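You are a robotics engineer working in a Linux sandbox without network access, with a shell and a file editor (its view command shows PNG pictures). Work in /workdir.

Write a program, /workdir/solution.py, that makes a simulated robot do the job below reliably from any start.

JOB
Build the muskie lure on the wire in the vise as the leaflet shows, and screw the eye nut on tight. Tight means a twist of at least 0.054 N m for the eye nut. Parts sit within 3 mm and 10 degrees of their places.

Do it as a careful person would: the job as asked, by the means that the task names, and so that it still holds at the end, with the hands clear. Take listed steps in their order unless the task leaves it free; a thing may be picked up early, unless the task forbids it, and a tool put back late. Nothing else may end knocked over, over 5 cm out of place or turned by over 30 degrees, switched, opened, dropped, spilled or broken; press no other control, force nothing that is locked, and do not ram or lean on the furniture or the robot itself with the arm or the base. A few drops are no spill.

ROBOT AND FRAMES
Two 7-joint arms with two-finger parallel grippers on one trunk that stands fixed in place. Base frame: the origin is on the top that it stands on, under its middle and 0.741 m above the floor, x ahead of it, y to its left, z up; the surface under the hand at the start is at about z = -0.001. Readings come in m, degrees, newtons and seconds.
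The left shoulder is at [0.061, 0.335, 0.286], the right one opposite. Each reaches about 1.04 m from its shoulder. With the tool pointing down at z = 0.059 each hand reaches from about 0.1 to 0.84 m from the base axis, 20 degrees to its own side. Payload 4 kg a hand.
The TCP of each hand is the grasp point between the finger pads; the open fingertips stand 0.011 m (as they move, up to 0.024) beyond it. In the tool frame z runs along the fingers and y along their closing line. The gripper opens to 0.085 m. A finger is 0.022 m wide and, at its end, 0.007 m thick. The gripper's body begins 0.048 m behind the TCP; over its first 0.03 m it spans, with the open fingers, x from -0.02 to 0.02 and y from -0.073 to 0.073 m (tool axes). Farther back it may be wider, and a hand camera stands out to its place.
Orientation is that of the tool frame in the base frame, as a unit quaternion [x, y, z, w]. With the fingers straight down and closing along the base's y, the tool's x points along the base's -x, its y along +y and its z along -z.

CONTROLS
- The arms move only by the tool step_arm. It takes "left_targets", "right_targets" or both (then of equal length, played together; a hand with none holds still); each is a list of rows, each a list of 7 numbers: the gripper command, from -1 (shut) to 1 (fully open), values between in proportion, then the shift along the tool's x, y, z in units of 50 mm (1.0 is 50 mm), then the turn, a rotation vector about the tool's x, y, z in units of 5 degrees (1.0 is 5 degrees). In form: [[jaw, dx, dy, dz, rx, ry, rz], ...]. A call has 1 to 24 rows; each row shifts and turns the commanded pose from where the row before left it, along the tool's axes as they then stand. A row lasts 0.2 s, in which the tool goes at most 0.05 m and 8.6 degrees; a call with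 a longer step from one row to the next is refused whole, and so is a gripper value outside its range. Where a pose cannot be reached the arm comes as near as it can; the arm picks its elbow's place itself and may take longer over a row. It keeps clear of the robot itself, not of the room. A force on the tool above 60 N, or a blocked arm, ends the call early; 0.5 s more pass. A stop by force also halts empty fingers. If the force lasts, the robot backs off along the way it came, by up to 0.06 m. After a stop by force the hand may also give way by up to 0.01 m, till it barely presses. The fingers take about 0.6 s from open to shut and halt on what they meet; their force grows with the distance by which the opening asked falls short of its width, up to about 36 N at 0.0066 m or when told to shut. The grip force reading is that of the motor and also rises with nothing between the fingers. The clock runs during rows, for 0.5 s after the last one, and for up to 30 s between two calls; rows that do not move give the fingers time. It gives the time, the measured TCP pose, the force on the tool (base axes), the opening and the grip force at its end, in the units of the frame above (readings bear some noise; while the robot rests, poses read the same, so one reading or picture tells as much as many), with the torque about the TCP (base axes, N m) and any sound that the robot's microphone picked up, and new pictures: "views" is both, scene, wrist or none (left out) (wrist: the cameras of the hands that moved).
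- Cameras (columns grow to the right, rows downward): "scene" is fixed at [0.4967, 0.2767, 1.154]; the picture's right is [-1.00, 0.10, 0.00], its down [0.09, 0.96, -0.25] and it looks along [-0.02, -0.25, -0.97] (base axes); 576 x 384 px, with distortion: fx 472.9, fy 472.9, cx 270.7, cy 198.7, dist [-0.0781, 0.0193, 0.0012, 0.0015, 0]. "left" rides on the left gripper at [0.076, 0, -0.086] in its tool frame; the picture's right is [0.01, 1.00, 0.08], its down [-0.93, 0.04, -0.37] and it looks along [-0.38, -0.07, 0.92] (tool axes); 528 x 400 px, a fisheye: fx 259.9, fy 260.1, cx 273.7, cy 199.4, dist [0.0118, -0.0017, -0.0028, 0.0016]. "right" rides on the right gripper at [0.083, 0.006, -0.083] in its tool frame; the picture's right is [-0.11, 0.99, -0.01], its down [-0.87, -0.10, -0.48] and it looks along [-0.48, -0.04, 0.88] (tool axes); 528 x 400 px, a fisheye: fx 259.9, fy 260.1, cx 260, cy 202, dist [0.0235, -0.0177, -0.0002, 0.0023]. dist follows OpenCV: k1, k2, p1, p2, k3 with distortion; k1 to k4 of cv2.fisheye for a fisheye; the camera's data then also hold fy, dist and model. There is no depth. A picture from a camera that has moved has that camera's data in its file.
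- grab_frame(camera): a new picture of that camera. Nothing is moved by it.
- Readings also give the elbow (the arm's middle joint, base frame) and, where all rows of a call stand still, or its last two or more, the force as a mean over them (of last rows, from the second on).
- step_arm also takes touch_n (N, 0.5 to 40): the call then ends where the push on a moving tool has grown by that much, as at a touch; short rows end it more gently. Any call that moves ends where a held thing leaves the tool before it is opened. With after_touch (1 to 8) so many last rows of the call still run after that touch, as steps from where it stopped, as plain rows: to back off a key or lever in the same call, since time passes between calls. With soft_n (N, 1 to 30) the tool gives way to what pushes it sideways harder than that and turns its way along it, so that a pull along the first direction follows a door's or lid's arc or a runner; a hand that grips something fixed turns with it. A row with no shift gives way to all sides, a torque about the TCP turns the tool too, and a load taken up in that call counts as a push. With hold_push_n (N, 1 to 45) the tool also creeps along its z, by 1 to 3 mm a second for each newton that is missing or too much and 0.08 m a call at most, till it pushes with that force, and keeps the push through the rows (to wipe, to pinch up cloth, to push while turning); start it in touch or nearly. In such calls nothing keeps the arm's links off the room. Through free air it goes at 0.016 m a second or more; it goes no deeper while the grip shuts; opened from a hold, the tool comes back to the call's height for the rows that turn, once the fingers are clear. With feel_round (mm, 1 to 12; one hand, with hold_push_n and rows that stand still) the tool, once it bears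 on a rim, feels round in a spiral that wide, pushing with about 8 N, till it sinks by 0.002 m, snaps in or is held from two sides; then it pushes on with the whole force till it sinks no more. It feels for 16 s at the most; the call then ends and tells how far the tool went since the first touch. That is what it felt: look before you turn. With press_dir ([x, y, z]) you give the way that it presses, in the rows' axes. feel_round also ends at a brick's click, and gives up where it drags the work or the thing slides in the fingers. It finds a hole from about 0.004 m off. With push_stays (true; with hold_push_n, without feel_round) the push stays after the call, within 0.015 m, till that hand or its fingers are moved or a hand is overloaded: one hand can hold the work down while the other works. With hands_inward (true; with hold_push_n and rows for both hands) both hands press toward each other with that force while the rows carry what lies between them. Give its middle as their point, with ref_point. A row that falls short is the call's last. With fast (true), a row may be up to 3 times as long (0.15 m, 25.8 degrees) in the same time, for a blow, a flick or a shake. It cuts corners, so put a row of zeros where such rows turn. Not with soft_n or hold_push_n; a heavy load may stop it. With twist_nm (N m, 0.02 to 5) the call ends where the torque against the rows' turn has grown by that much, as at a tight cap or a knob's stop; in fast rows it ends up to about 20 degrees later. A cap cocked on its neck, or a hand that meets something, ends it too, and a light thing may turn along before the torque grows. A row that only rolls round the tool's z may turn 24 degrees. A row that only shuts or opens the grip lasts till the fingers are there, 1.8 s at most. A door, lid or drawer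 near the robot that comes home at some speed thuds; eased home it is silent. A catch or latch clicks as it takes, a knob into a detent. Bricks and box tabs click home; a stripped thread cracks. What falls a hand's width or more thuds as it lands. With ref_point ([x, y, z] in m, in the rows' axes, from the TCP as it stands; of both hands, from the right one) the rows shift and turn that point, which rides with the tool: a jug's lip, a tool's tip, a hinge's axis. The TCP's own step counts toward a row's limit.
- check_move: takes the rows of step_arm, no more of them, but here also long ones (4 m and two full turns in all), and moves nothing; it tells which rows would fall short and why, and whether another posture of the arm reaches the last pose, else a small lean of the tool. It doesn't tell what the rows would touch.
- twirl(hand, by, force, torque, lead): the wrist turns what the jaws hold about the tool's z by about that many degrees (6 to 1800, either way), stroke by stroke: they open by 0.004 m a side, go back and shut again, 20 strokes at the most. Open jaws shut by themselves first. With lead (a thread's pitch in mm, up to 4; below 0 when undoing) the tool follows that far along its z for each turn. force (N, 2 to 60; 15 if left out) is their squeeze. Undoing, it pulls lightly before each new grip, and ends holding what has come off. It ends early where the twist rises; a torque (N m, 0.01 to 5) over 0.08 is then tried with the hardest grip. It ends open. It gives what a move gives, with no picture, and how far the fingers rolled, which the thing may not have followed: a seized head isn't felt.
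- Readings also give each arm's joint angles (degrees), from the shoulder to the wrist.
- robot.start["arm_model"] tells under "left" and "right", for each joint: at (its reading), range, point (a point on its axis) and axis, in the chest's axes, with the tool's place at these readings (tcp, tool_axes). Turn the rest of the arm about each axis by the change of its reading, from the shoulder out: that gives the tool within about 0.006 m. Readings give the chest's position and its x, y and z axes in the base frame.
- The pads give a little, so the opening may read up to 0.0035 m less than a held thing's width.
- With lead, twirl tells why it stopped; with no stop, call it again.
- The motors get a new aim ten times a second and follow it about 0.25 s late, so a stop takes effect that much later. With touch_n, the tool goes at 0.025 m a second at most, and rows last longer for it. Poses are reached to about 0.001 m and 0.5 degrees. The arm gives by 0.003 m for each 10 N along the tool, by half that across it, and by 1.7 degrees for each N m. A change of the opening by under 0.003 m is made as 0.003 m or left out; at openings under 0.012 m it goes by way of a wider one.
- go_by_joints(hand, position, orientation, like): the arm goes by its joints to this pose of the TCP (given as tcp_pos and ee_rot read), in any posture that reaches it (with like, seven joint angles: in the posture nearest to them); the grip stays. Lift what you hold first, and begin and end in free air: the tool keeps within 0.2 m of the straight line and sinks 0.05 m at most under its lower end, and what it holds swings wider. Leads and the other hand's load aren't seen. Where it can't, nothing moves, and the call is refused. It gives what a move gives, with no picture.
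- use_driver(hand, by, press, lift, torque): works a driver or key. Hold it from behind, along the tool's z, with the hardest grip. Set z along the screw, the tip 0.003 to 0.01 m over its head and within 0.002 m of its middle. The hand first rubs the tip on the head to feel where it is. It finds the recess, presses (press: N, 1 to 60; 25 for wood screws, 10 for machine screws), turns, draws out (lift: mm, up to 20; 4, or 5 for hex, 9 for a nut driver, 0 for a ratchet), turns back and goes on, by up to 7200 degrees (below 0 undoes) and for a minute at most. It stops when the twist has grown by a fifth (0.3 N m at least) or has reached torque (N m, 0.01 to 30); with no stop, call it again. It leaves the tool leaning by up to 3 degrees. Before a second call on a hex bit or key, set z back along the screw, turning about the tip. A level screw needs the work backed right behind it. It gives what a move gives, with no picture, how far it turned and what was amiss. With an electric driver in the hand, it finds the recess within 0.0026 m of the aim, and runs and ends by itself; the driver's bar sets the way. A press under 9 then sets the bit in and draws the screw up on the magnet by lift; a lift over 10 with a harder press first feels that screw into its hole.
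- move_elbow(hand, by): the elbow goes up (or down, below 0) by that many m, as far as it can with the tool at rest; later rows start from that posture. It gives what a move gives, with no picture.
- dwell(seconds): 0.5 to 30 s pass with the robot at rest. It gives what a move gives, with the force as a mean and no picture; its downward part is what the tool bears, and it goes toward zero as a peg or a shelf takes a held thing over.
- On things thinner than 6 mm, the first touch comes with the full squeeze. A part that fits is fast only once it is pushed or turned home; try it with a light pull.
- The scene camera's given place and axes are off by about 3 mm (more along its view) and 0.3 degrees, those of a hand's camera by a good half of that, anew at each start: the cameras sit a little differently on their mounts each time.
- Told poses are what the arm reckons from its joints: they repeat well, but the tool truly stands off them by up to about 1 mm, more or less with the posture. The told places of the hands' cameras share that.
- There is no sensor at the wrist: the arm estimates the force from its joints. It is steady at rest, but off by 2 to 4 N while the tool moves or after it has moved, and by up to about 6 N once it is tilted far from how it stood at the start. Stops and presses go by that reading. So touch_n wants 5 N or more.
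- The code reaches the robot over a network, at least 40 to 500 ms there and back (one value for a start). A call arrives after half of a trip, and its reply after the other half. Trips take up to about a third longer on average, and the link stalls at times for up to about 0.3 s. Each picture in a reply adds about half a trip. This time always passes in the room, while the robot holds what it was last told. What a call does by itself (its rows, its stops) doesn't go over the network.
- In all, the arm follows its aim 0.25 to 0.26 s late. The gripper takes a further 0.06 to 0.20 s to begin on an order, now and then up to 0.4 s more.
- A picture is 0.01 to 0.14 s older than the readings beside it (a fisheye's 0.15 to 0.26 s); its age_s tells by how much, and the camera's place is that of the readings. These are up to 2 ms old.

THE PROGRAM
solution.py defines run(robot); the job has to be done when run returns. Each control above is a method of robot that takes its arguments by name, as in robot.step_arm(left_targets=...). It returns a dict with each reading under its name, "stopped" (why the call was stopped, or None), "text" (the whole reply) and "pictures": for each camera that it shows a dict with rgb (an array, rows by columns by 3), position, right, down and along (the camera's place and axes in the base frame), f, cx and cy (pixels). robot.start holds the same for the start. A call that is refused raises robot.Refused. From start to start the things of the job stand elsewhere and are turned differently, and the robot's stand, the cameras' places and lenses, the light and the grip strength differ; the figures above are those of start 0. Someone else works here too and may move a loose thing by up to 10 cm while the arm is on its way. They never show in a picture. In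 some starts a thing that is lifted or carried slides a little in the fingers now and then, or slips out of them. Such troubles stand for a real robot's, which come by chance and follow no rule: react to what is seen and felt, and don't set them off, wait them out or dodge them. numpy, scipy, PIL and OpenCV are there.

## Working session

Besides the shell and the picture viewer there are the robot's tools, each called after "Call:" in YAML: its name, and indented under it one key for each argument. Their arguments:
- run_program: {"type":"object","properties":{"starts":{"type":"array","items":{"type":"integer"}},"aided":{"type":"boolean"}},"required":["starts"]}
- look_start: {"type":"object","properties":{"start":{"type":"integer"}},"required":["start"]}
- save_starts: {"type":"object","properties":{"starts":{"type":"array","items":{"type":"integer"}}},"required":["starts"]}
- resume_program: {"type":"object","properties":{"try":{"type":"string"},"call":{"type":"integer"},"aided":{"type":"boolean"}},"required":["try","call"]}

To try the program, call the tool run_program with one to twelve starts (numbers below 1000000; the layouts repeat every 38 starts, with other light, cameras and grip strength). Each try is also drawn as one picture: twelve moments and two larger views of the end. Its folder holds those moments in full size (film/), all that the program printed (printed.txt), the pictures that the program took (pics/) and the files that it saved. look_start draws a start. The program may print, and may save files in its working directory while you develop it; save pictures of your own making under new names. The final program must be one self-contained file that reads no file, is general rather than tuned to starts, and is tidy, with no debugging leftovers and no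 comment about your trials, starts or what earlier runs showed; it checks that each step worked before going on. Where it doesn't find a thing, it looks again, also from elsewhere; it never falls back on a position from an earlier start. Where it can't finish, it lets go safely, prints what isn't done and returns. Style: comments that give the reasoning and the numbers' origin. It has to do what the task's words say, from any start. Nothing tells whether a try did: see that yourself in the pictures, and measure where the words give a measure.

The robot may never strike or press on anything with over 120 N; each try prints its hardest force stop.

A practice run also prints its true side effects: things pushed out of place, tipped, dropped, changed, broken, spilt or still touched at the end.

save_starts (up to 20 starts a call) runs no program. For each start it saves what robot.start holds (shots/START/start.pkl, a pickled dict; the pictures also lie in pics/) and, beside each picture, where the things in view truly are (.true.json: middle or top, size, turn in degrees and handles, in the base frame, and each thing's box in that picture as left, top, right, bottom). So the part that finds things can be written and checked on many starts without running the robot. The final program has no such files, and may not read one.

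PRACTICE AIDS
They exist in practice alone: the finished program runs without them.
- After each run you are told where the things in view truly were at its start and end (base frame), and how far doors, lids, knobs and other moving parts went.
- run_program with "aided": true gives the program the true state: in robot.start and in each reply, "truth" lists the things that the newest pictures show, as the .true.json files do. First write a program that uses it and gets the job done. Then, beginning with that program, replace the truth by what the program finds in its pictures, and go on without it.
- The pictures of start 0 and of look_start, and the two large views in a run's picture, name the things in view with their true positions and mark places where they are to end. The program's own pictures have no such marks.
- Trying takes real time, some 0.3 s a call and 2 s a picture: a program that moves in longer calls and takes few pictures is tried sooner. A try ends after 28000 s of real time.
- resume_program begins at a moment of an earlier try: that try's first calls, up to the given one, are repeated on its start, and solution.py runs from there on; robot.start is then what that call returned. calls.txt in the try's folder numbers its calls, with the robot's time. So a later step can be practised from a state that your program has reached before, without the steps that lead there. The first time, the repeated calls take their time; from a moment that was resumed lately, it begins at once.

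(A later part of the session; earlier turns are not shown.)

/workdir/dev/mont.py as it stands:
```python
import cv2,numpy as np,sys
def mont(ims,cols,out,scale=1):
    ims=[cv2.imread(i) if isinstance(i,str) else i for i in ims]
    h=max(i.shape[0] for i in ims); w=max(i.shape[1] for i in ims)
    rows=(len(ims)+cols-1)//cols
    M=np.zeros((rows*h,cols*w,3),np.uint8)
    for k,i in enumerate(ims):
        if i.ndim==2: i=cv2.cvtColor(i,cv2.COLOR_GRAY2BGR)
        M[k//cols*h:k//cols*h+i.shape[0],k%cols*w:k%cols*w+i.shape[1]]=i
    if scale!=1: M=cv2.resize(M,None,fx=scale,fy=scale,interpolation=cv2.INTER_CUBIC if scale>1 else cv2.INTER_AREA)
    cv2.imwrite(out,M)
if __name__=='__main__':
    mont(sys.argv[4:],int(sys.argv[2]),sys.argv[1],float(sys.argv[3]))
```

View /workdir/view/a.png

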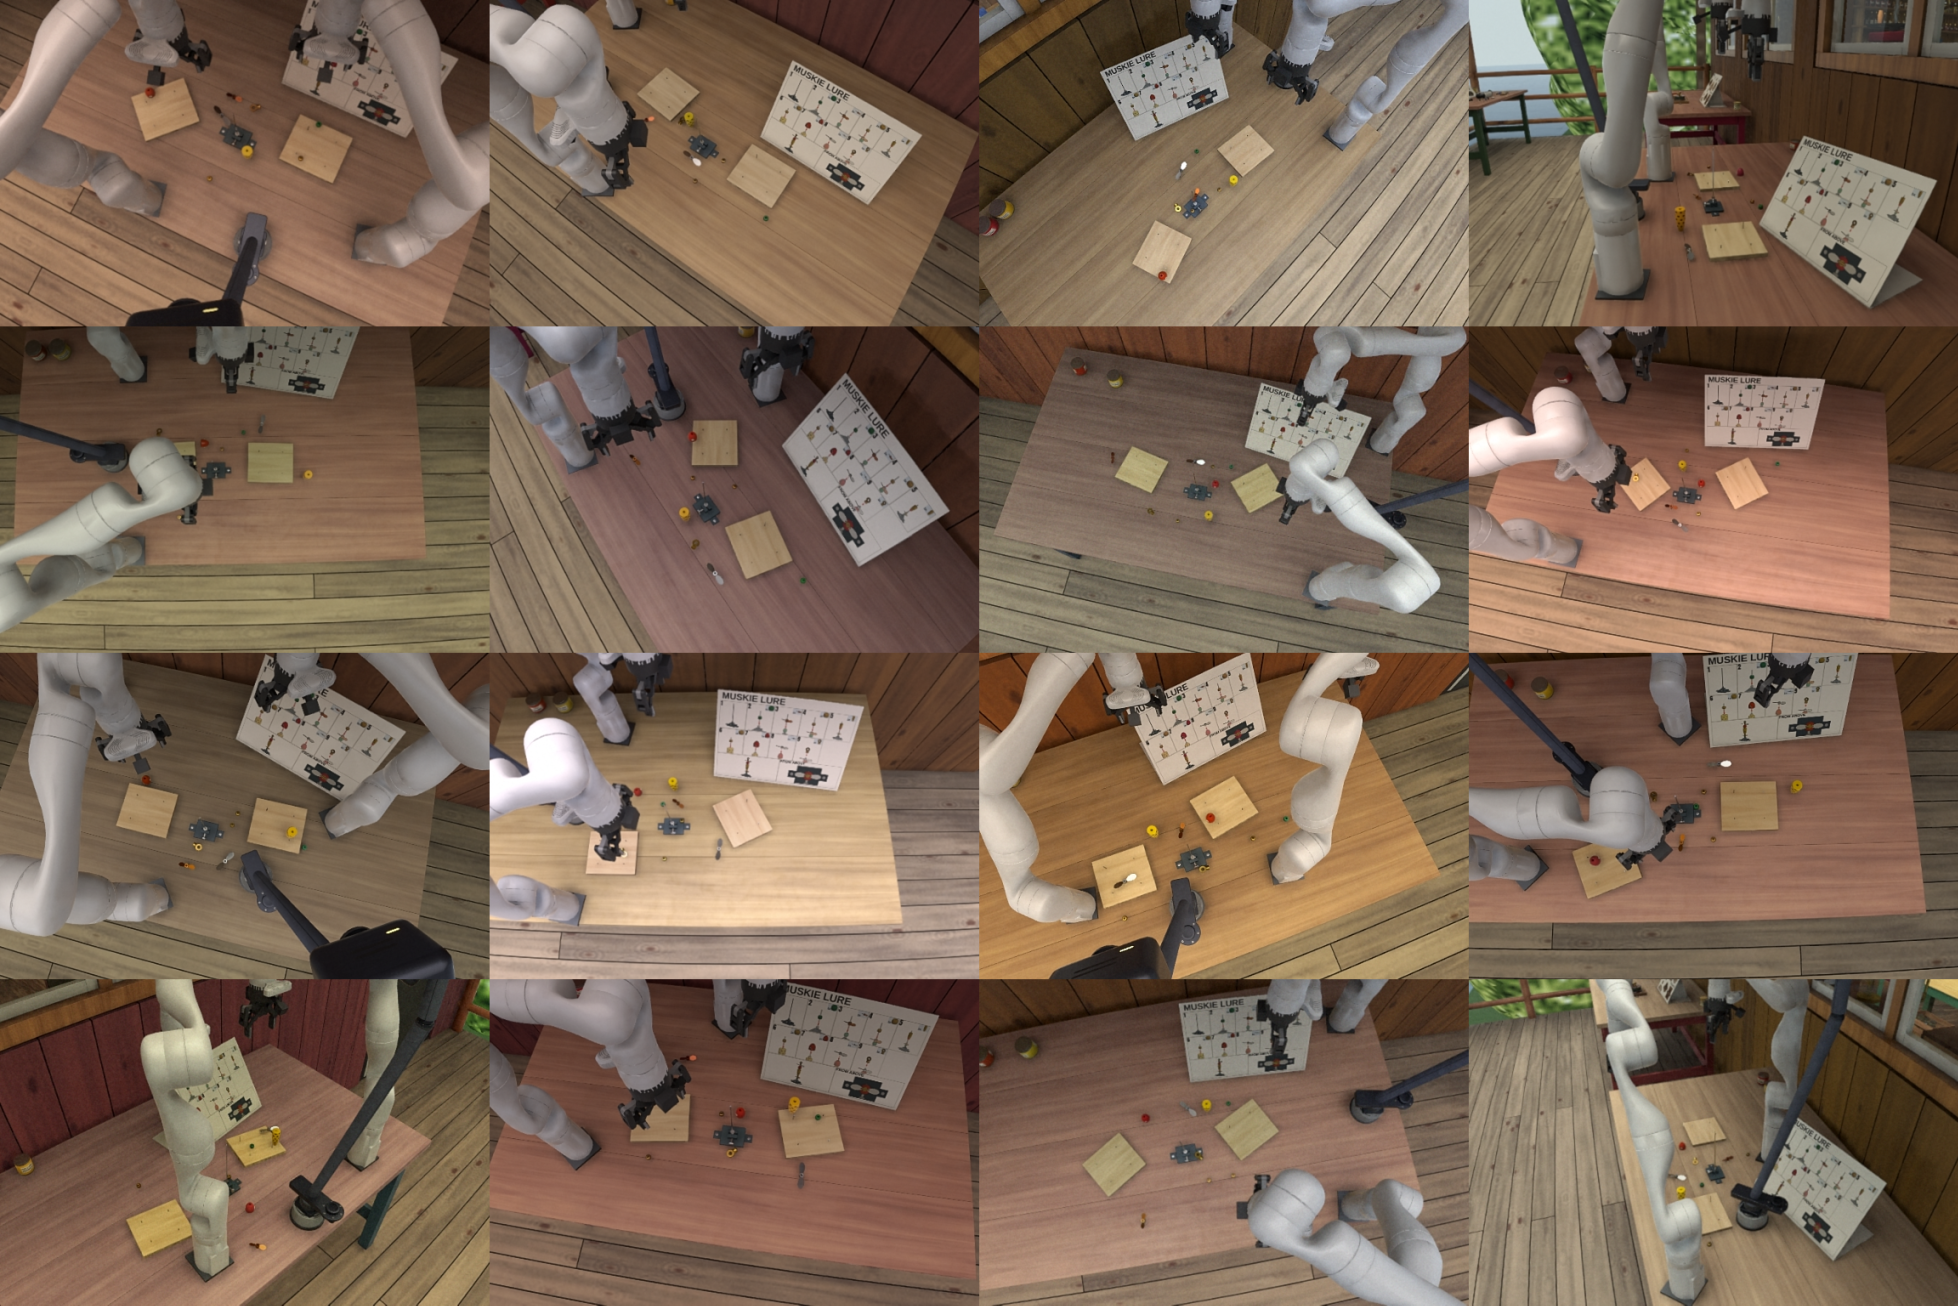

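View /workdir/view/b.png

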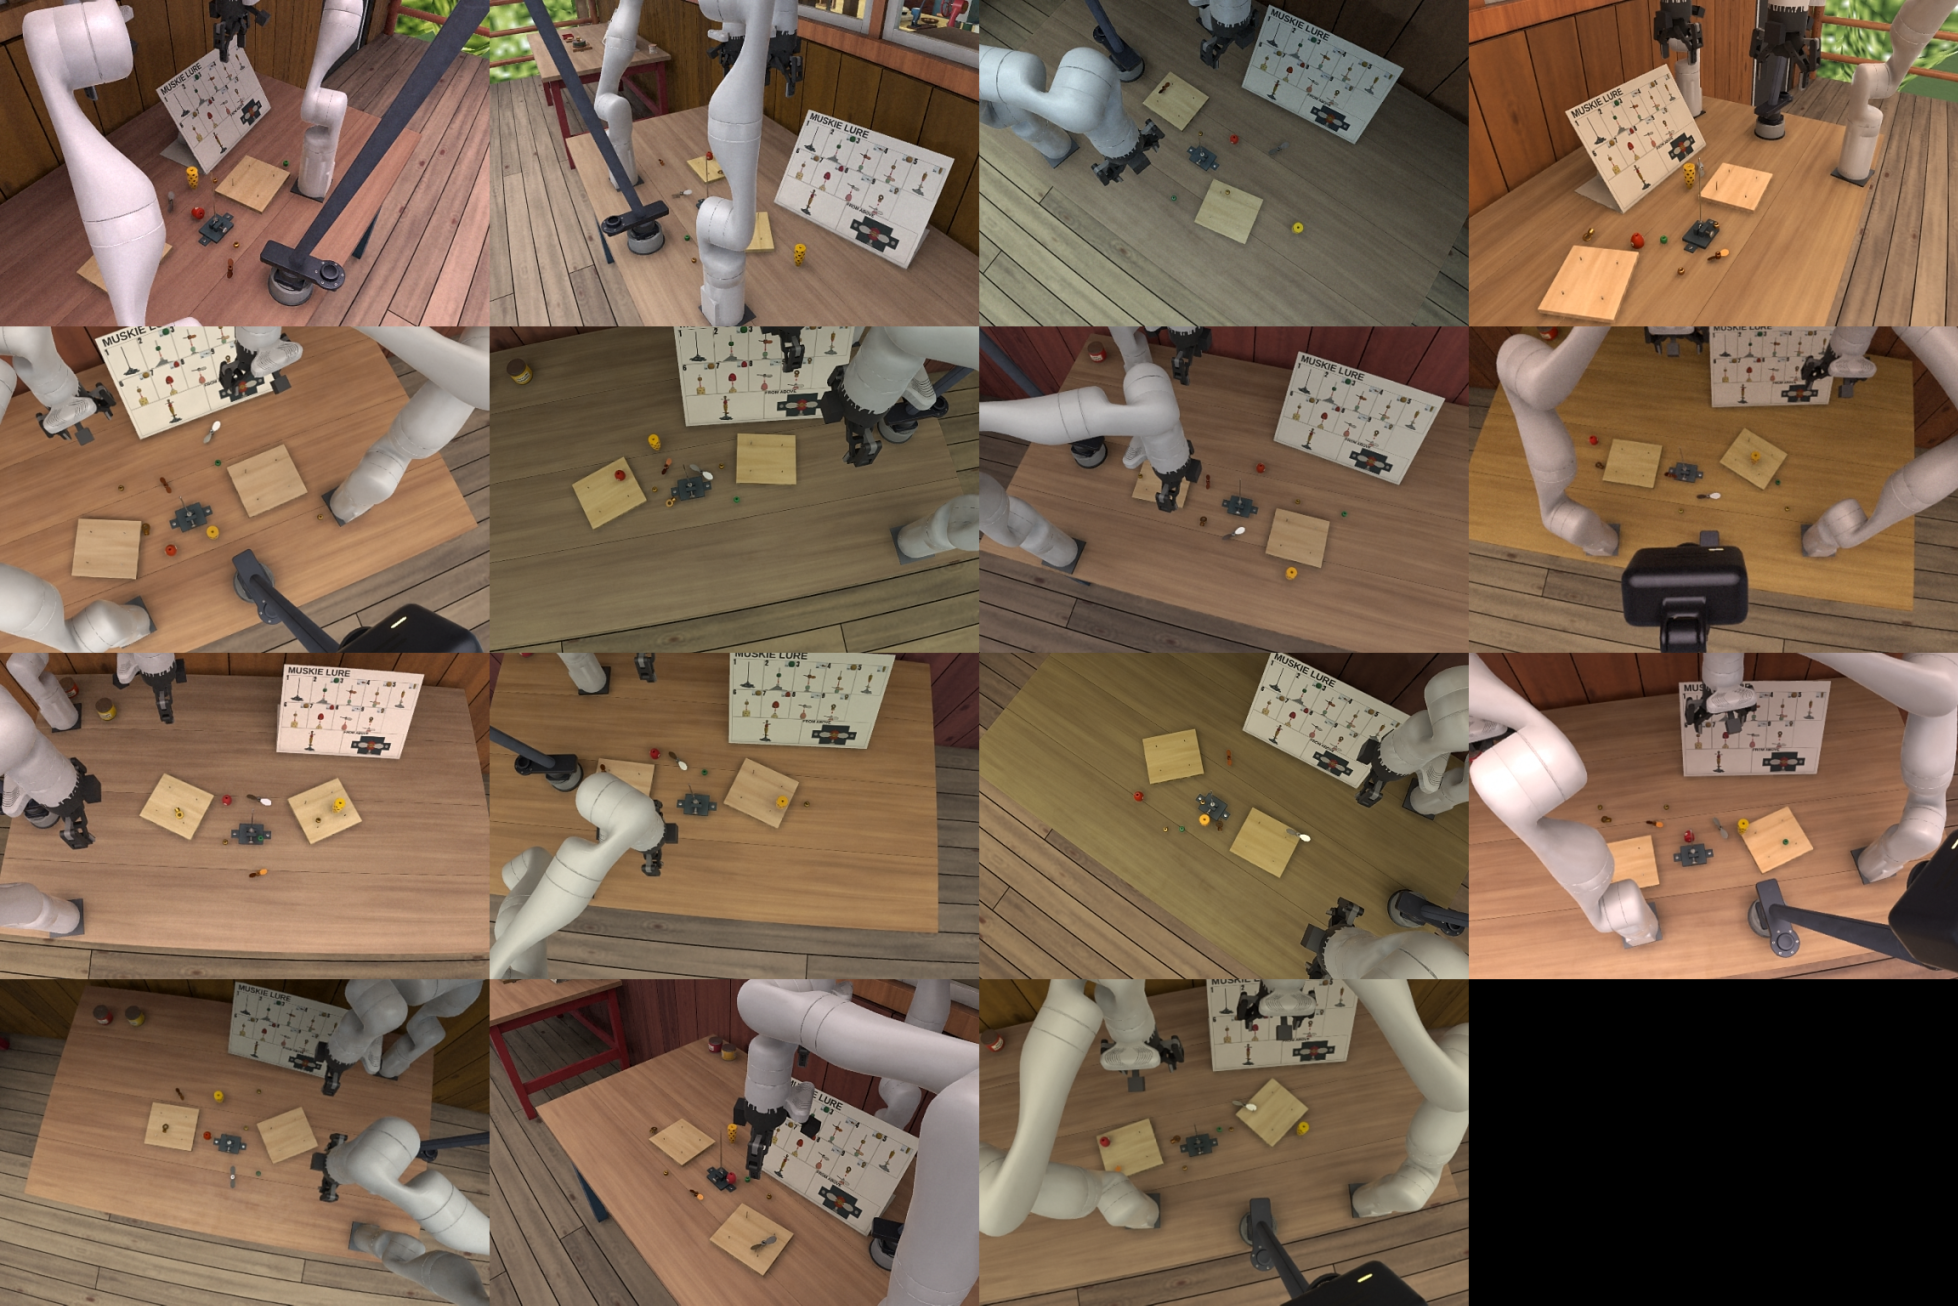

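```bash
cd /workdir; cat > dev/base0.py <<'E'
import numpy as np, cv2, pickle, time
from scipy.spatial.transform import Rotation as Rot
def unit(v):
    v=np.asarray(v,float); return v/np.linalg.norm(v)
def tool_axes(yaw,tilt=0.):
    """yaw: heading (deg) of the tool's x (camera side) when upright; tilt>0: fingers point toward that heading, camera on top."""
    R0=np.array([[1,0,0],[0,-1,0],[0,0,-1.]])
    return Rot.from_euler('z',yaw,degrees=True).as_matrix()@R0@Rot.from_euler('y',tilt,degrees=True).as_matrix()
class Bot:
    def __init__(s,robot):
        s.r=robot; s.last=robot.start; s.jaw={h:min(1,s.last[h+'_opening']/0.085*2-1) if s.last[h+'_grip_force']<5 else -1 for h in('left','right')}; s.log=[]; s.truth={}
        s.note(robot.start,'start')
    def note(s,rep,tag):
        s.log.append((tag,rep))
        if 'left_tcp_pos' in rep: s.last=rep
        if rep.get('stopped'): print('STOP',tag,rep['stopped'])
        return rep
    def pose(s,h):
        return np.array(s.last[h+'_tcp_pos']),Rot.from_quat(s.last[h+'_ee_rot']).as_matrix()
    def rows(s,h,p,R,jaw=None,step=0.04,ang=8.,frm=None):
        p0,R0=frm or s.pose(h)
        if R is None: R=R0
        p=np.asarray(p,float)
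        rv=Rot.from_matrix(R0.T@R).as_rotvec()
        n=max(1,int(np.ceil(max(np.linalg.norm(p-p0)/step,np.degrees(np.linalg.norm(rv))/ang))))
        out=[]
        for k in range(n):
            Rk=R0@Rot.from_rotvec(rv*k/n).as_matrix()
            out.append([s.jaw[h] if jaw is None else jaw,*(Rk.T@(p-p0)/n/0.05),*(np.degrees(rv)/n/5)])
        return [[float(x) for x in r] for r in out]
    def move(s,h,p,R=None,step=0.04,ang=8.,**kw):
        rows=s.rows(h,p,R,step=step,ang=ang)
        for i in range(0,len(rows),24):
            t=time.time()
            rep=s.note(s.r.step_arm(**{h+'_targets':rows[i:i+24]},**kw),'move')
            if rep['stopped']: break
        q,Q=s.pose(h)
        print('move',h,np.round(p,4),'err',np.round((q-p)*1000,1),'' if R is None else np.round(np.degrees(Rot.from_matrix(R.T@Q).as_rotvec()),2),'J',rep[h+'_joint angles'],'F',rep[h+'_contact_force'],rep[h+'_moment'],'t',rep['time'],'real %.1f'%(time.time()-t))
        return rep
    def grip(s,h,w,n=1):
        s.jaw[h]=float(np.clip(w/0.085*2-1,-1,1))
        rep=s.note(s.r.step_arm(**{h+'_targets':[[s.jaw[h],0,0,0,0,0,0]]*n}),'grip')
        print('grip',h,w,rep[h+'_opening'],rep[h+'_grip_force'],rep[h+'_tcp_pos'],'F',rep[h+'_contact_force'],'t',rep['time'])
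        return rep
    def shot(s,c,tag=''):
        t=time.time()
        rep=s.note(s.r.grab_frame(camera=c),'shot '+tag)
        print('shot',c,tag,len(s.log)-1,'real %.1f'%(time.time()-t))
        return rep
    def save(s):
        pickle.dump(s.log,open('log.pkl','wb'))
def find(rep,name):
    return [t for t in rep.get('truth',[]) if t['name']==name]
E
cat > dev/e1.py <<'E'
def run(robot):
    b=Bot(robot)
    try:
        print({k:v for k,v in robot.start.items() if k not in('pictures','arm_model','text')})
        h='left'
        b.move(h,[0.36,0.25,0.40],tool_axes(-120))
        r=b.shot(h,'a'); print({k:v for k,v in r.items() if k not in('pictures',)})
        b.move(h,[0.33,0.22,0.33],tool_axes(-60))
        r=b.shot(h,'b')
        print(robot.check_move(left_targets=[[1,0,0,0,0,0,20],[1,20,0,0,0,0,0]]))
        b.move(h,[0.42,0.17,0.33],tool_axes(-30))
        b.move(h,[0.42,0.17,0.06],tool_axes(-30))
        b.shot(h,'props')
        b.move(h,[0.40,0.15,0.04],tool_axes(-10))
        b.shot(h,'props')
        b.move(h,[0.39,0.08,0.04],tool_axes(0))
        b.shot(h,'nut')
        b.grip(h,0.03); b.shot(h,'nut')
        b.move(h,[0.39,0.08,0.06],tool_axes(0))
        b.grip(h,0.0); b.shot(h,'nut')
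        b.grip(h,0.085)
        b.move(h,[0.39,0.08,0.35],tool_axes(0))
        b.move(h,[0.34,0.40,0.35],tool_axes(0))
        b.move(h,[0.34,0.40,0.07],tool_axes(0))
        b.shot(h,'head')
        b.move(h,[0.34,0.40,0.35],tool_axes(0))
        h='right'
        b.move(h,[0.36,-0.2,0.42],tool_axes(90))
        b.move(h,[0.36,-0.2,0.42],tool_axes(0))
        b.move(h,[0.46,-0.19,0.27],tool_axes(-13,35))
        b.shot(h,'leaf')
        b.move(h,[0.44,-0.26,0.16],tool_axes(-13,20))
        b.shot(h,'leaf')
        b.move(h,[0.36,-0.2,0.42],tool_axes(0))
        b.move(h,[0.28,-0.1,0.35],tool_axes(80,30))
        b.move(h,[0.28,0.0,0.20],tool_axes(90,60))
        b.shot(h,'wire')
        b.move(h,[0.28,0.04,0.18],tool_axes(90,75))
        b.shot(h,'wire')
        b.move(h,[0.28,0.04,0.12],tool_axes(90,60))
        b.shot(h,'wire')
        b.shot('scene'); b.shot('left')
    finally:
        b.save()
E
cat dev/base0.py dev/e1.py > solution.py
```

```text
(no output)
```

Call:
run_program:
  starts: [9]
  aided: true

```text
start 9: the program ran to its end; ended at 52 s after 39 calls; force stops 0; side effects: none; picture: runs/003_start9/film.png
truly, at the start (base frame, m): green bead middle [0.379, -0.12, 0.018], turned 14.0 degrees; small copper propeller middle [0.419, 0.147, 0.003], turned -103.0 degrees; brass bead middle [0.156, 0.162, 0.003], turned 47.0 degrees; spotted lure body middle [0.244, 0.067, 0.033], turned 135.0 degrees; brass bead middle [0.266, -0.087, 0.017], turned -162.0 degrees; lure head middle [0.375, 0.401, 0.027], turned -64.0 degrees; large steel propeller middle [0.353, 0.17, 0.003], turned -130.0 degrees; eye nut middle [0.398, 0.077, 0.002], turned -159.0 degrees; lure leaflet middle [0.538, -0.208, 0.128], turned -103.0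 degrees; peg board middle [0.308, -0.126, 0.018], turned -104.0 degrees; peg board middle [0.336, 0.345, 0.008], turned -57.0 degrees
truly, at the end (base frame, m): green bead middle [0.379, -0.12, 0.018], turned 14.0 degrees; small copper propeller middle [0.419, 0.147, 0.003], turned -103.0 degrees; brass bead middle [0.156, 0.162, 0.003], turned 47.0 degrees; spotted lure body middle [0.244, 0.067, 0.033], turned 135.0 degrees; brass bead middle [0.266, -0.087, 0.017], turned -162.0 degrees; lure head middle [0.375, 0.401, 0.027], turned -64.0 degrees; large steel propeller middle [0.353, 0.17, 0.003], turned -130.0 degrees; eye nut middle [0.398, 0.077, 0.002], turned -159.0 degrees; peg board middle [0.308, -0.126, 0.018], turned -104.0 degrees; lure leaflet middle [0.538, -0.208, 0.128], turned -103.0 degrees; peg board middle [0.336, 0.345, 0.008], turned -57.0 degrees
.2 [0.3902, 0.0796, 0.0596] F [0.9, -2.1, -0.6] t 17.8
move left [0.39 0.08 0.35] err [-0.2  1.6  0.2] [-0.23  0.    0.  ] J [55.0, 14.0, 24.3, 83.3, -5.9, 83.8, -30.7] F [0.4, -1.7, 0.2] [0.22, 0.08, -0.21] t 20.2 real 1.7
move left [0.34 0.4  0.35] err [ 0.7 -1.3  0.4] [ 0.11 -0.11  0.  ] J [37.6, -6.2, 46.6, 102.5, 4.7, 81.8, 8.1] F [-1.0, -2.5, 0.9] [0.29, -0.14, -0.13] t 23.4 real 2.2
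move left [0.34 0.4  0.07] err [0.5 0.3 0.1] [ 0.11 -0.23  0.  ] J [13.1, 26.6, 35.7, 134.7, -34.2, 27.4, 50.7] F [0.3, -1.8, 0.7] [0.07, 0.09, 0.0] t 25.9 real 2.2
shot left head 21 real 1.1
move left [0.34 0.4  0.35] err [-0.8  0.2  0.1] [ 0.11  0.11 -0.11] J [40.4, -7.0, 48.8, 102.9, 5.4, 81.6, 7.3] F [-0.5, -2.6, 1.0] [0.3, 0.09, -0.17] t 28.3 real 1.6
move right [ 0.36 -0.2   0.42] err [-1.1 -0.3  0.2] [-0.16  0.    0.08] J [32.6, 1.4, 9.7, 84.4, -0.2, 94.2, 67.0] F [0.9, 2.2, 0.0] [-0.54, 0.14, -0.26] t 31.4 real 2.6
move right [ 0.36 -0.2   0.42] err [1.1 0.6 0.4] [-0.11 -0.23  0.11] J [32.8, 1.9, 10.1, 83.8, -0.4, 94.6, -22.8] F [0.4, 0.5, -0.7] [-0.3, -0.12, -0.22] t 34.5 real 2.8
move right [ 0.46 -0.19  0.27] err [0.3 0.1 0. ] [0.23 0.13 0.09] J [47.5, 4.2, 10.2, 121.2, 43.1, 38.9, -81.0] F [0.0, 2.3, -1.3] [-0.39, -0.04, -0.41] t 36.6 real 1.8
shot right leaf 26 real 1.5
move right [ 0.44 -0.26  0.16] err [-0.5 -0.9 -0.1] [ 0.08 -0.08 -0.05] J [26.8, 12.8, 10.2, 128.5, 19.9, 22.7, -47.4] F [0.6, 2.1, -0.7] [-0.41, 0.04, -0.34] t 38.3 real 1.1
shot right leaf 28 real 1.0
move right [ 0.36 -0.2   0.42] err [0.  1.5 0.4] [-0.23  0.34  0.  ] J [25.4, 1.8, 1.8, 83.9, 0.2, 94.1, -23.7] F [1.2, 0.0, -0.7] [-0.17, -0.05, -0.31] t 40.6 real 1.6
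move right [ 0.28 -0.1   0.35] err [ 0.1  0.  -0.3] [ 0.19 -0.06 -0.12] J [39.9, -14.0, 13.7, 117.8, -24.1, 59.8, 63.5] F [1.3, 0.1, -0.9] [-0.16, 0.12, -0.06] t 43.5 real 2.0
move right [0.28 0.   0.2 ] err [-1.   1.   0.7] [ 0.23 -0.02  0.41] J [-11.1, 30.6, -35.6, 144.9, -106.0, 40.7, 174.9] F [1.6, -0.2, -2.5] [0.1, -0.02, 0.03] t 48.2 real 3.7
shot right wire 32 real 1.6
move right [0.28 0.04 0.18] err [  0.5 -36.6  20.3] [  0.03 -14.25   0.63] J [-6.7, 30.2, -29.7, 144.9, -105.6, 44.6, 175.0] F [1.5, -1.1, -2.6] [0.18, -0.05, -0.01] t 49.3 real 0.7
shot right wire 34 real 1.5
move right [0.28 0.04 0.12] err [  3.3 -27.7  63.3] [0.71 0.38 0.22] J [12.8, 30.5, -6.5, 144.8, -105.1, 55.9, 175.1] F [1.6, -1.0, -2.3] [0.16, -0.05, -0.05] t 50.8 real 1.0
shot right wire 36 real 1.2
shot scene  37 real 0.9
shot left  38 real 1.3
```

```bash
cd /workdir; ls runs/003_start9 runs/003_start9/pics runs/003_start9/film; head -c 7000 runs/003_start9/printed.txt | cut -c1-900; python3 dev/mont.py view/a.png 4 1 runs/003_start9/pics/*.png
```

```text
runs/003_start9:
calls.txt
film
film.png
log.pkl
pics
printed.txt
solution.py

runs/003_start9/film:
00_0s.png
01_5s.png
02_10s.png
03_16s.png
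04_23s.png
05_31s.png
06_31s.png
07_37s.png
08_44s.png
09_49s.png
10_51s.png
11_52s.png

runs/003_start9/pics:
000_left.json
000_left.png
000_right.json
000_right.png
000_scene.json
000_scene.png
002_left.json
002_left.png
004_left.json
004_left.png
009_left.json
009_left.png
012_left.json
012_left.png
014_left.json
014_left.png
016_left.json
016_left.png
020_left.json
020_left.png
026_left.json
026_left.png
033_right.json
033_right.png
035_right.json
035_right.png
040_right.json
040_right.png
043_right.json
043_right.png
045_right.json
045_right.png
046_scene.json
046_scene.png
047_left.json
047_left.png
{'stopped': None, 'time': 0.0, 'left_tcp_pos': [0.3093, 0.214, 0.4217], 'left_ee_rot': [-0.001, 1.0, 0.0, 0.0], 'left_contact_force': [0.0, 0.0, 0.0], 'left_moment': [0.0, 0.0, 0.0], 'left_opening': 0.0851, 'left_grip_force': 0.0, 'left_joint angles': [38.8, -5.7, 12.3, 90.7, 1.2, 94.8, 153.5], 'left_elbow': [0.032, 0.3601, 0.7052], 'right_tcp_pos': [0.369, -0.0762, 0.434], 'right_ee_rot': [-0.001, 1.0, 0.001, 0.0], 'right_contact_force': [0.0, 0.0, 0.0], 'right_moment': [0.0, 0.0, 0.0], 'right_opening': 0.0851, 'right_grip_force': 0.0, 'right_joint angles': [38.7, 12.1, -0.6, 69.4, 0.1, 98.4, 140.8], 'right_elbow': [0.1321, -0.2789, 0.697], 'chest position': [-0.0, -0.0001, 0.2859], 'chest axes': [[1.0, 0.0003, 0.0], [-0.0003, 1.0, 0.0], [0.0, 0.0, 1.0]], 'truth': [{'name': 'green bead', 'centre': [0.379, -0.12, 0.018], 'size': [0.017, 0.017, 0.014], 'yaw': 14.0, 'tilt': 0, 'foot_top_z'
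move left [0.36 0.25 0.4 ] err [ 0.8  0.  -0.3] [-0.16  0.04 -0.26] J [30.3, -0.8, 15.4, 90.3, 0.3, 90.6, 104.8] F [0.0, -2.6, 1.2] [0.18, -0.03, -0.09] t 2.2 real 1.9
shot left a 2 real 1.5
{'stopped': None, 'text': 'taken', 'taken': '', 'truth': [{'name': 'green bead', 'centre': [0.379, -0.12, 0.018], 'size': [0.017, 0.017, 0.014], 'yaw': 14.0, 'tilt': 0, 'foot_top_z': [0.011, 0.025]}, {'name': 'small copper propeller', 'centre': [0.419, 0.147, 0.003], 'size': [0.053, 0.014, 0.012], 'yaw': -103.0, 'tilt': 0, 'foot_top_z': [-0.003, 0.009]}, {'name': 'brass bead', 'centre': [0.156, 0.162, 0.003], 'size': [0.015, 0.015, 0.011], 'yaw': 47.0, 'tilt': 0, 'foot_top_z': [-0.003, 0.008]}, {'name': 'spotted lure body', 'centre': [0.244, 0.067, 0.033], 'size': [0.031, 0.031, 0.071], 'yaw': 135.0, 'tilt': 0, 'foot_top_z': [-0.003, 0.068]}, {'name': 'brass bead', 'centre': [0.266, -0.087, 0.017], 'size': [0.015, 0.015, 0.011], 'yaw': -162.0, 'tilt': 0, 'foot_top_z': [0.011, 0.022]}, {'name': 'lure head', 'centre': [0.375, 0.401, 0.027], 'size': [0.031, 0.031, 0.031], 'yaw': -64.0, 'til
move left [0.33 0.22 0.33] err [ 0.2 -0.7 -0.1] [-0.04  0.16  0.1 ] J [31.2, -2.5, 8.9, 104.8, 0.3, 77.5, 37.7] F [-0.4, -2.2, 1.6] [0.13, 0.02, 0.05] t 4.8 real 1.9
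shot left b 4 real 1.1
{'stopped': None, 'text': "left hand would fall short: row 2 (row 2: the arm would meet the robot's body; short by 0.599 m and 0.0 degrees; no clear posture reaches the last pose from here)", 'left hand would fall short': "row 2 (row 2: the arm would meet the robot's body; short by 0.599 m and 0.0 degrees; no clear posture reaches the last pose from here)", 'truth': [{'name': 'green bead', 'centre': [0.379, -0.12, 0.018], 'size': [0.017, 0.017, 0.014], 'yaw': 14.0, 'tilt': 0, 'foot_top_z': [0.011, 0.025]}, {'name': 'small copper propeller', 'centre': [0.419, 0.147, 0.003], 'size': [0.053, 0.014, 0.012], 'yaw': -103.0, 'tilt': 0, 'foot_top_z': [-0.003, 0.009]}, {'name': 'brass bead', 'centre': [0.156, 0.162, 0.003], 'size': [0.015, 0.015, 0.011], 'yaw': 47.0, 'tilt': 0, 'foot_top_z': [-0.003, 0.008]}, {'name': 'spotted lure body', 'centre': [0.244, 0.067, 0.033], 'size': [0.031, 0.031, 0.
move left [0.42 0.17 0.33] err [-0.6 -0.3  0.9] [ 0.44 -0.12  0.02] J [32.1, 11.5, 9.9, 89.2, -1.6, 79.5, 7.9] F [-0.4, -2.7, -0.4] [0.35, -0.04, -0.03] t 6.7 real 1.5
move left [0.42 0.17 0.06] err [ 0.  -0.9 -0.9] [-0.33  0.09  0.13] J [29.2, 33.3, 7.8, 115.7, -8.8, 31.5, 15.0] F [-0.4, -2.0, 1.8] [-0.03, 0.05, 0.01] t 8.7 real 1.5
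shot left props 7 real 1.1
move left [0.4  0.15 0.04] err [-0.5  0.6  0. ] [-0.11  0.01  0.1 ] J [36.6, 35.3, 12.5, 118.4, -15.8, 27.9, -2.3] F [-0.1, -1.3, 2.1] [0.08, 0.06, 0.12] t 10.4 real 1.3
shot left props 9 real 1
```

View /workdir/runs/003_start9/film.png

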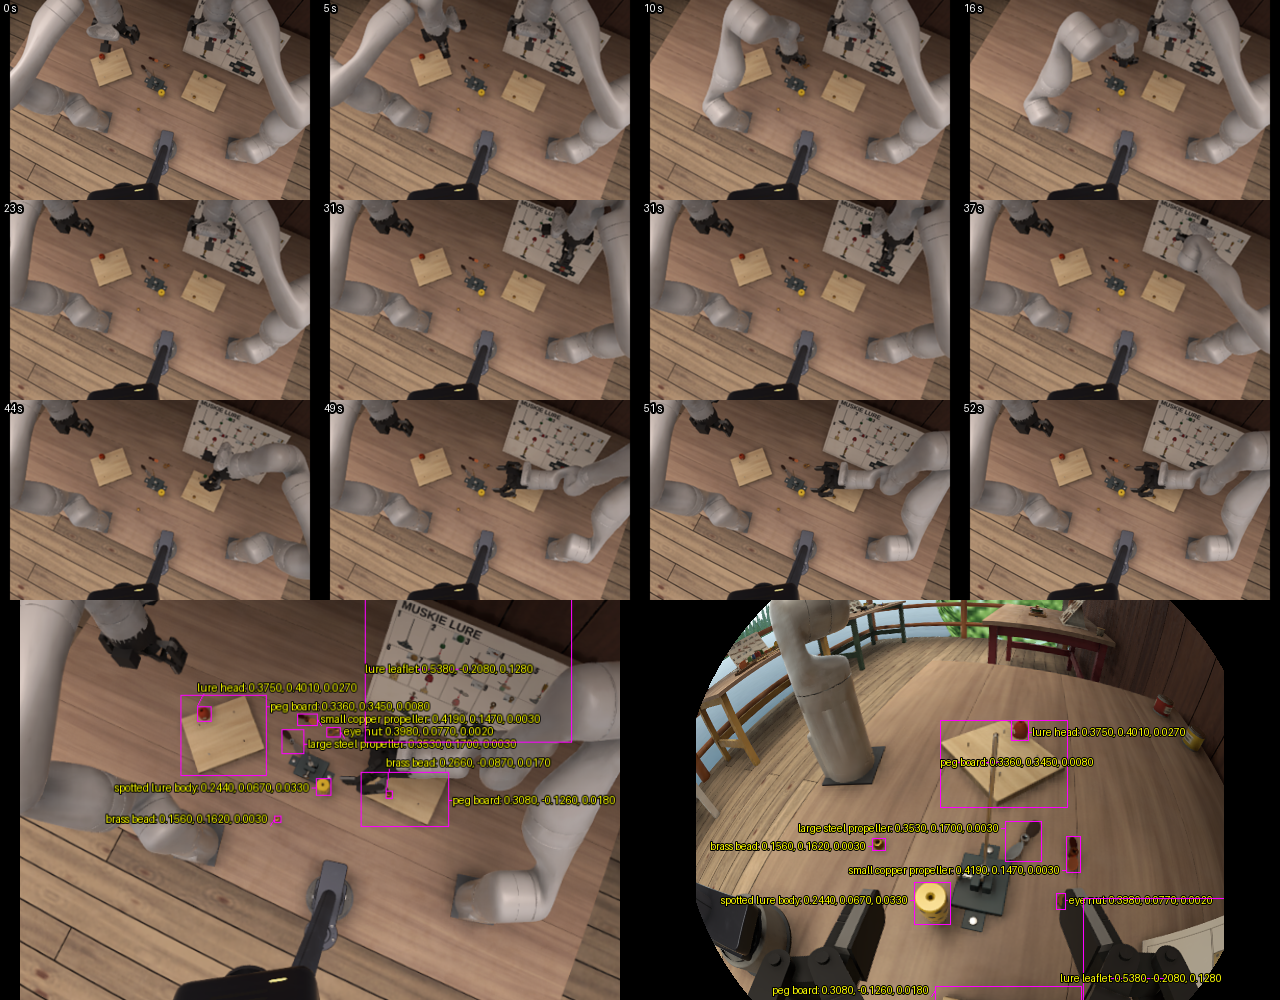

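View /workdir/view/a.png

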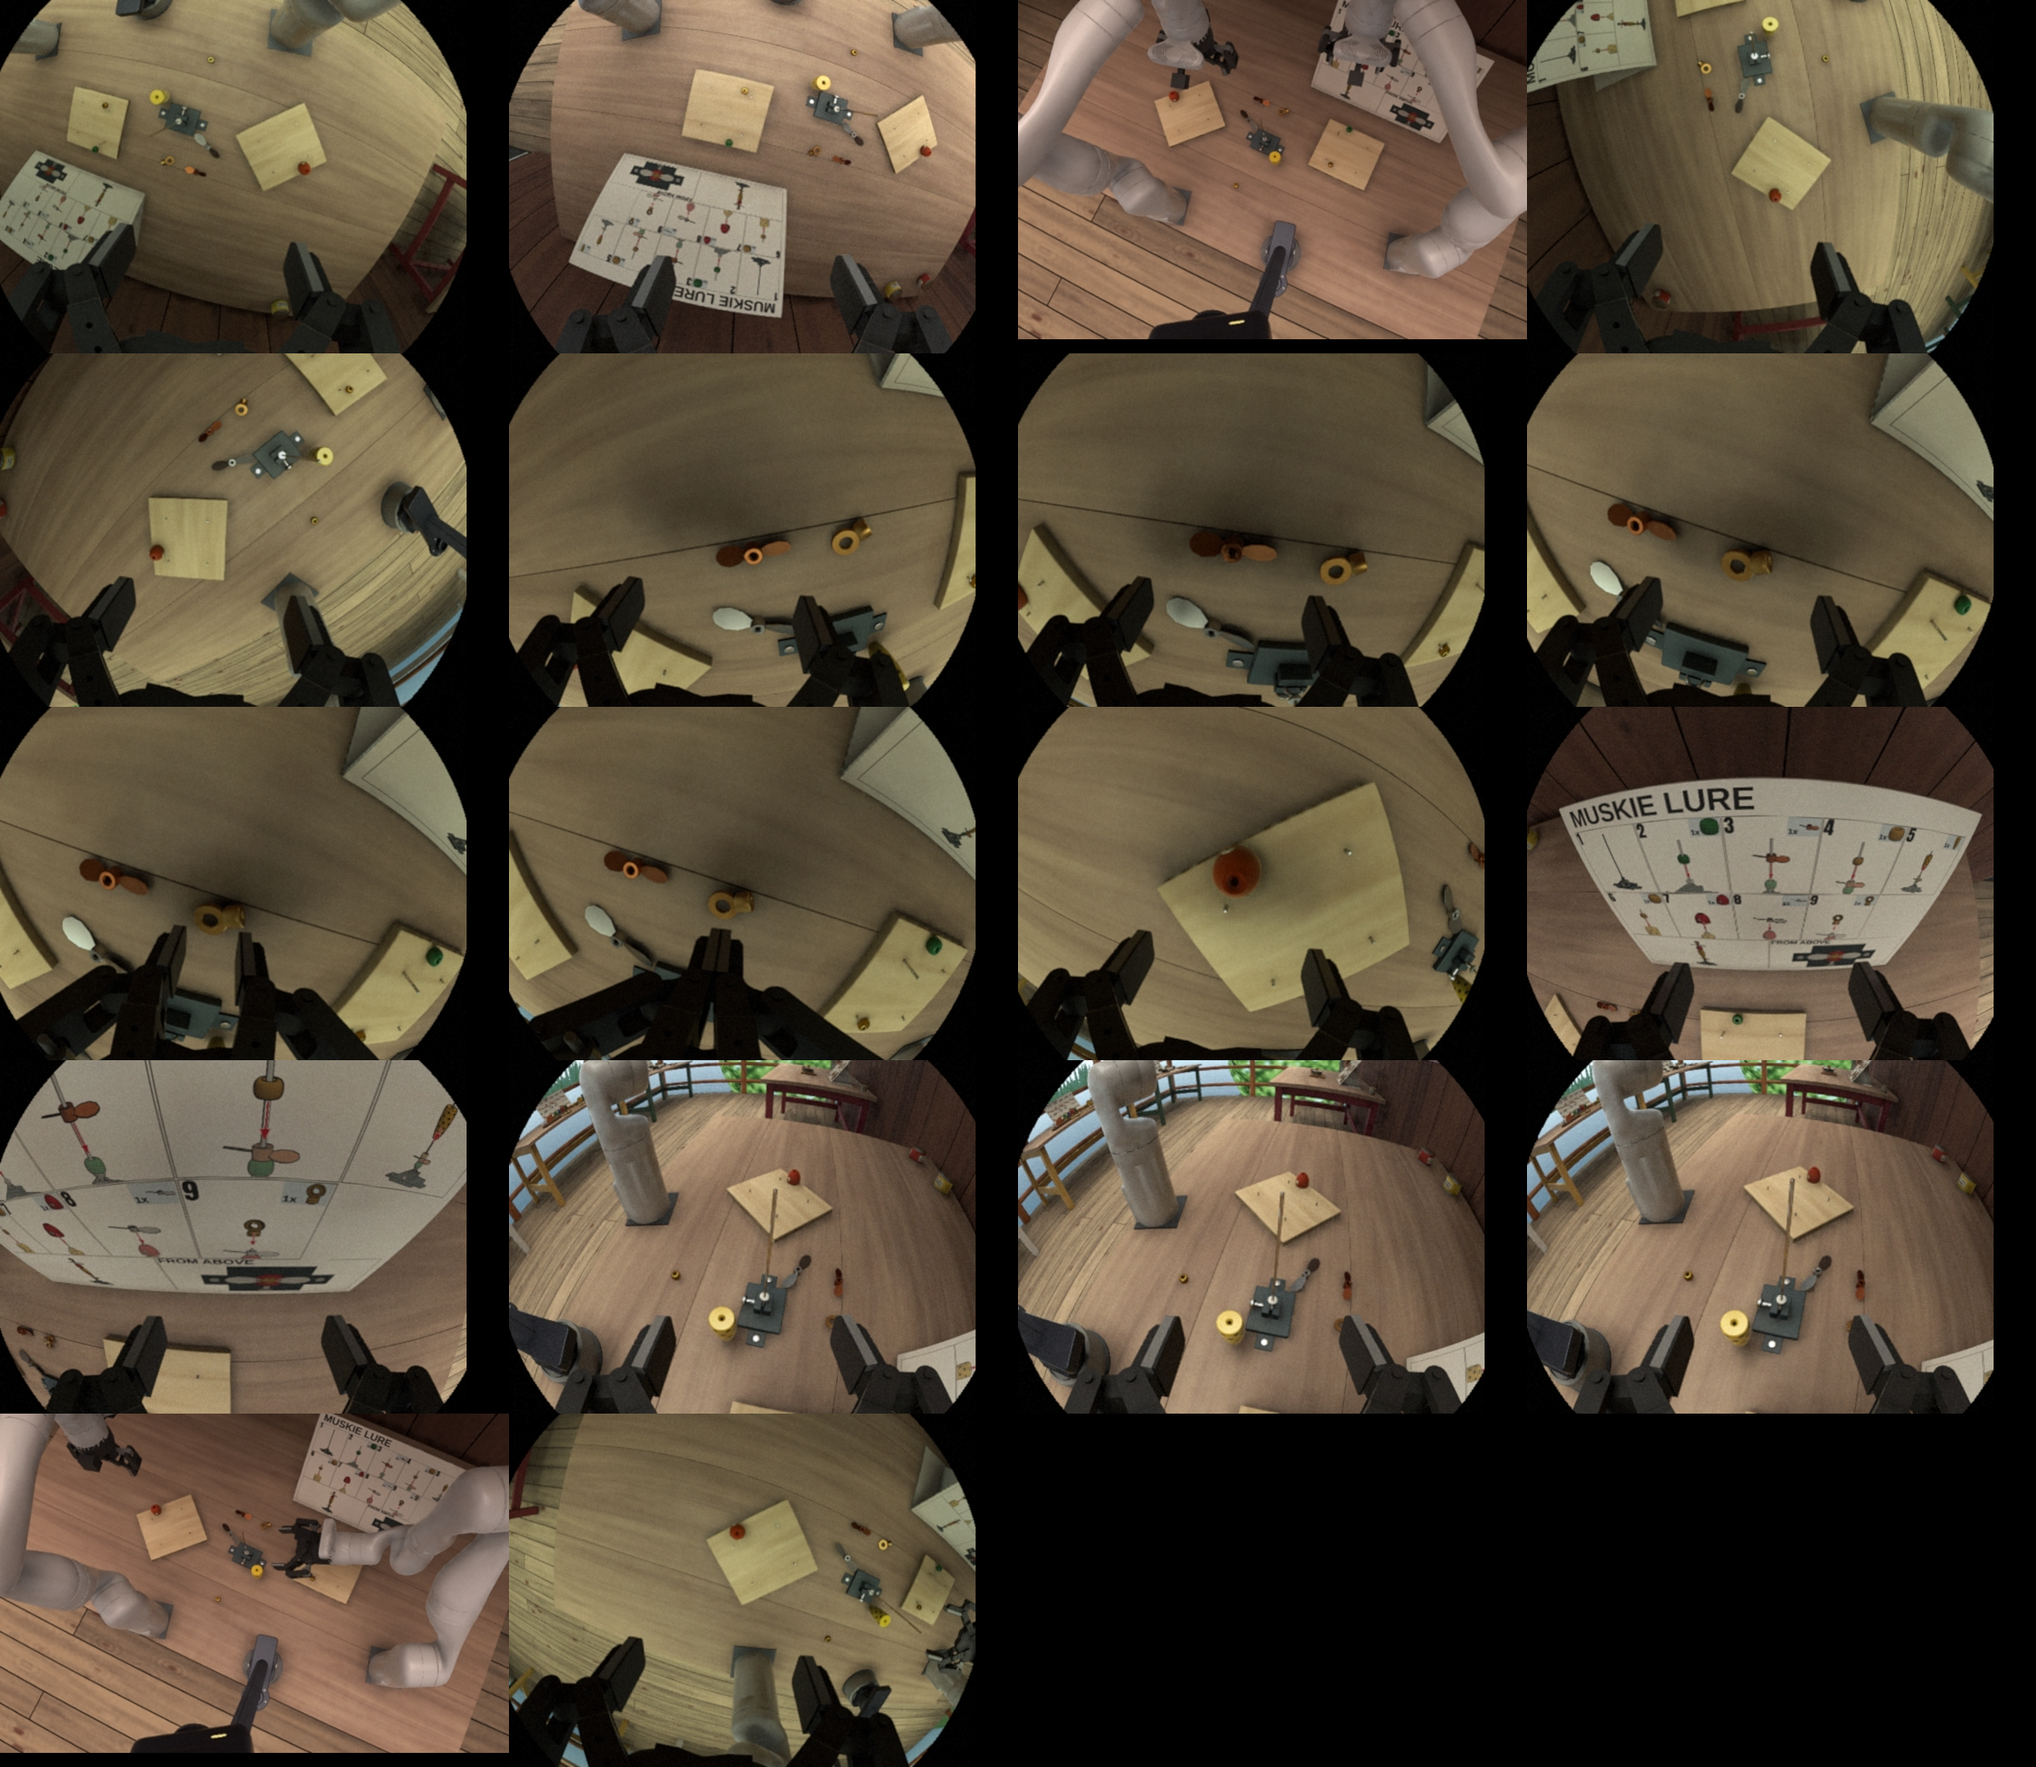

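```bash
cd /workdir; cat > dev/cam.py <<'E'
import numpy as np, cv2, json, pickle
class Cam:
    def __init__(s,d,rgb=None):
        s.rgb=d['rgb'] if rgb is None else rgb
        s.p=np.array(d['position'],float)
        M=np.array([d['right'],d['down'],d['along']],float)
        U,_,Vt=np.linalg.svd(M); s.R=U@Vt
        s.f=np.array([d['f'],d.get('fy',d['f'])]); s.c=np.array([d['cx'],d['cy']]); s.k=np.array(d.get('dist',[0]*5),float); s.fish=d.get('model')=='fisheye'
    def project(s,P):
        Q=(np.asarray(P,float)-s.p)@s.R.T
        if s.fish:
            r=np.hypot(Q[...,0],Q[...,1])+1e-12; t=np.arctan2(r,Q[...,2]); t2=t*t
            d=t*(1+t2*(s.k[0]+t2*(s.k[1]+t2*(s.k[2]+t2*s.k[3]))))
            return Q[...,:2]*(d/r)[...,None]*s.f+s.c
        x,y=Q[...,0]/Q[...,2],Q[...,1]/Q[...,2]; r2=x*x+y*y; k=s.k
        g=1+r2*(k[0]+r2*(k[1]+r2*k[4]))
        return np.stack([x*g+2*k[2]*x*y+k[3]*(r2+2*x*x),y*g+k[2]*(r2+2*y*y)+2*k[3]*x*y],-1)*s.f+s.c
    def ray(s,uv):
        uv=np.asarray(uv,float)
        m=(uv-s.c)/s.f
        if s.fish:
            d=np.linalg.norm(m,axis=-1)+1e-12; t=d.copy()
            for _ in range(8):
                t2=t*t; t=d/(1+t2*(s.k[0]+t2*(s.k[1]+t2*(s.k[2]+t2*s.k[3]))))
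            v=np.concatenate([m*(np.sin(t)/d)[...,None],np.cos(t)[...,None]],-1)
        else:
            u=cv2.undistortPoints(m.reshape(-1,1,2),np.eye(3),s.k).reshape(m.shape)
            v=np.concatenate([u,np.ones_like(u[...,:1])],-1); v/=np.linalg.norm(v,axis=-1,keepdims=True)
        return v@s.R
    def sample(s,P,interp=cv2.INTER_CUBIC):
        uv=s.project(P).astype(np.float32)
        return cv2.remap(s.rgb,uv[...,0],uv[...,1],interp)
    def zoom(s,P,half,n=300,up=(0,0,1)):
        P=np.asarray(P,float); a=P-s.p; a/=np.linalg.norm(a)
        r=np.cross(a,up); r/=np.linalg.norm(r); d=np.cross(a,r)
        g=np.linspace(-half,half,n)
        return s.sample(P+g[None,:,None]*r+g[:,None,None]*d)
def load(path):
    path=path[:-4] if path.endswith('.png') else path
    return Cam(json.load(open(path+'.json')),cv2.imread(path+'.png')[...,::-1].copy())
def tri(cams,uvs):
    A=np.zeros((3,3));b=np.zeros(3)
    for c,uv in zip(cams,uvs):
        d=c.ray(uv); M=np.eye(3)-np.outer(d,d); A+=M; b+=M@c.p
    return np.linalg.solve(A,b)
def gam(im,g=0.7):
    return (255*(im/255.)**g).astype(np.uint8)[...,::-1].copy()
E
cd dev; python3 -c "
from cam import *; from mont import mont
d='../runs/003_start9/pics/'
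L=lambda n:load(d+n)
ims=[L('009_left').zoom([0.419,0.147,0.003],0.035,350),L('012_left').zoom([0.419,0.147,0.003],0.035,350),L('009_left').zoom([0.398,0.077,0.002],0.025,350),L('012_left').zoom([0.398,0.077,0.002],0.025,350),L('014_left').zoom([0.398,0.077,0.002],0.025,350),L('012_left').zoom([0.353,0.17,0.003],0.045,350),L('026_left').zoom([0.375,0.401,0.027],0.03,350),L('045_right').zoom([0.244,0.067,0.045],0.04,350),L('045_right').zoom([0.28,0.115,0.02],0.06,350),L('045_right').zoom([0.28,0.115,0.18],0.04,350),L('045_right').zoom([0.375,0.401,0.027],0.04,350),L('016_left').zoom([0.379,-0.12,0.018],0.03,350)]
mont([gam(i) for i in ims],4,'../view/a.png')
im=cv2.imread(d+'033_right.png')[70:310,20:520]
cv2.imwrite('../view/b.png',cv2.resize(im,None,fx=3,fy=3,interpolation=cv2.INTER_CUBIC))
"; grep -E '^(grip|move)' ../runs/003_start9/printed.txt | sed -n 6,11p
```

```text
move left [0.39 0.08 0.04] err [ 0.1 -1.4  0.7] [ 0.46  0.23 -0.11] J [49.7, 37.9, 17.4, 112.5, -18.8, 32.3, -19.9] F [0.7, -2.5, 0.1] [0.3, 0.31, -0.03] t 11.9 real 1.0
grip left 0.03 0.03 0.1 [0.3906, 0.0794, 0.0407] F [-0.5, -2.4, 0.2] t 13.4
move left [0.39 0.08 0.06] err [ 0.5 -0.5  0. ] [ 0.34 -0.11  0.  ] J [50.4, 35.7, 19.1, 111.7, -18.8, 35.9, -19.2] F [0.7, -2.7, -1.0] [0.26, 0.13, -0.1] t 14.6 real 0.8
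grip left 0.0 0.0 35.1 [0.3902, 0.0796, 0.0596] F [0.9, -2.0, -0.7] t 15.8
grip left 0.085 0.0848 0.2 [0.3902, 0.0796, 0.0596] F [0.9, -2.1, -0.6] t 17.8
move left [0.39 0.08 0.35] err [-0.2  1.6  0.2] [-0.23  0.    0.  ] J [55.0, 14.0, 24.3, 83.3, -5.9, 83.8, -30.7] F [0.4, -1.7, 0.2] [0.22, 0.08, -0.21] t 20.2 real 1.7
```

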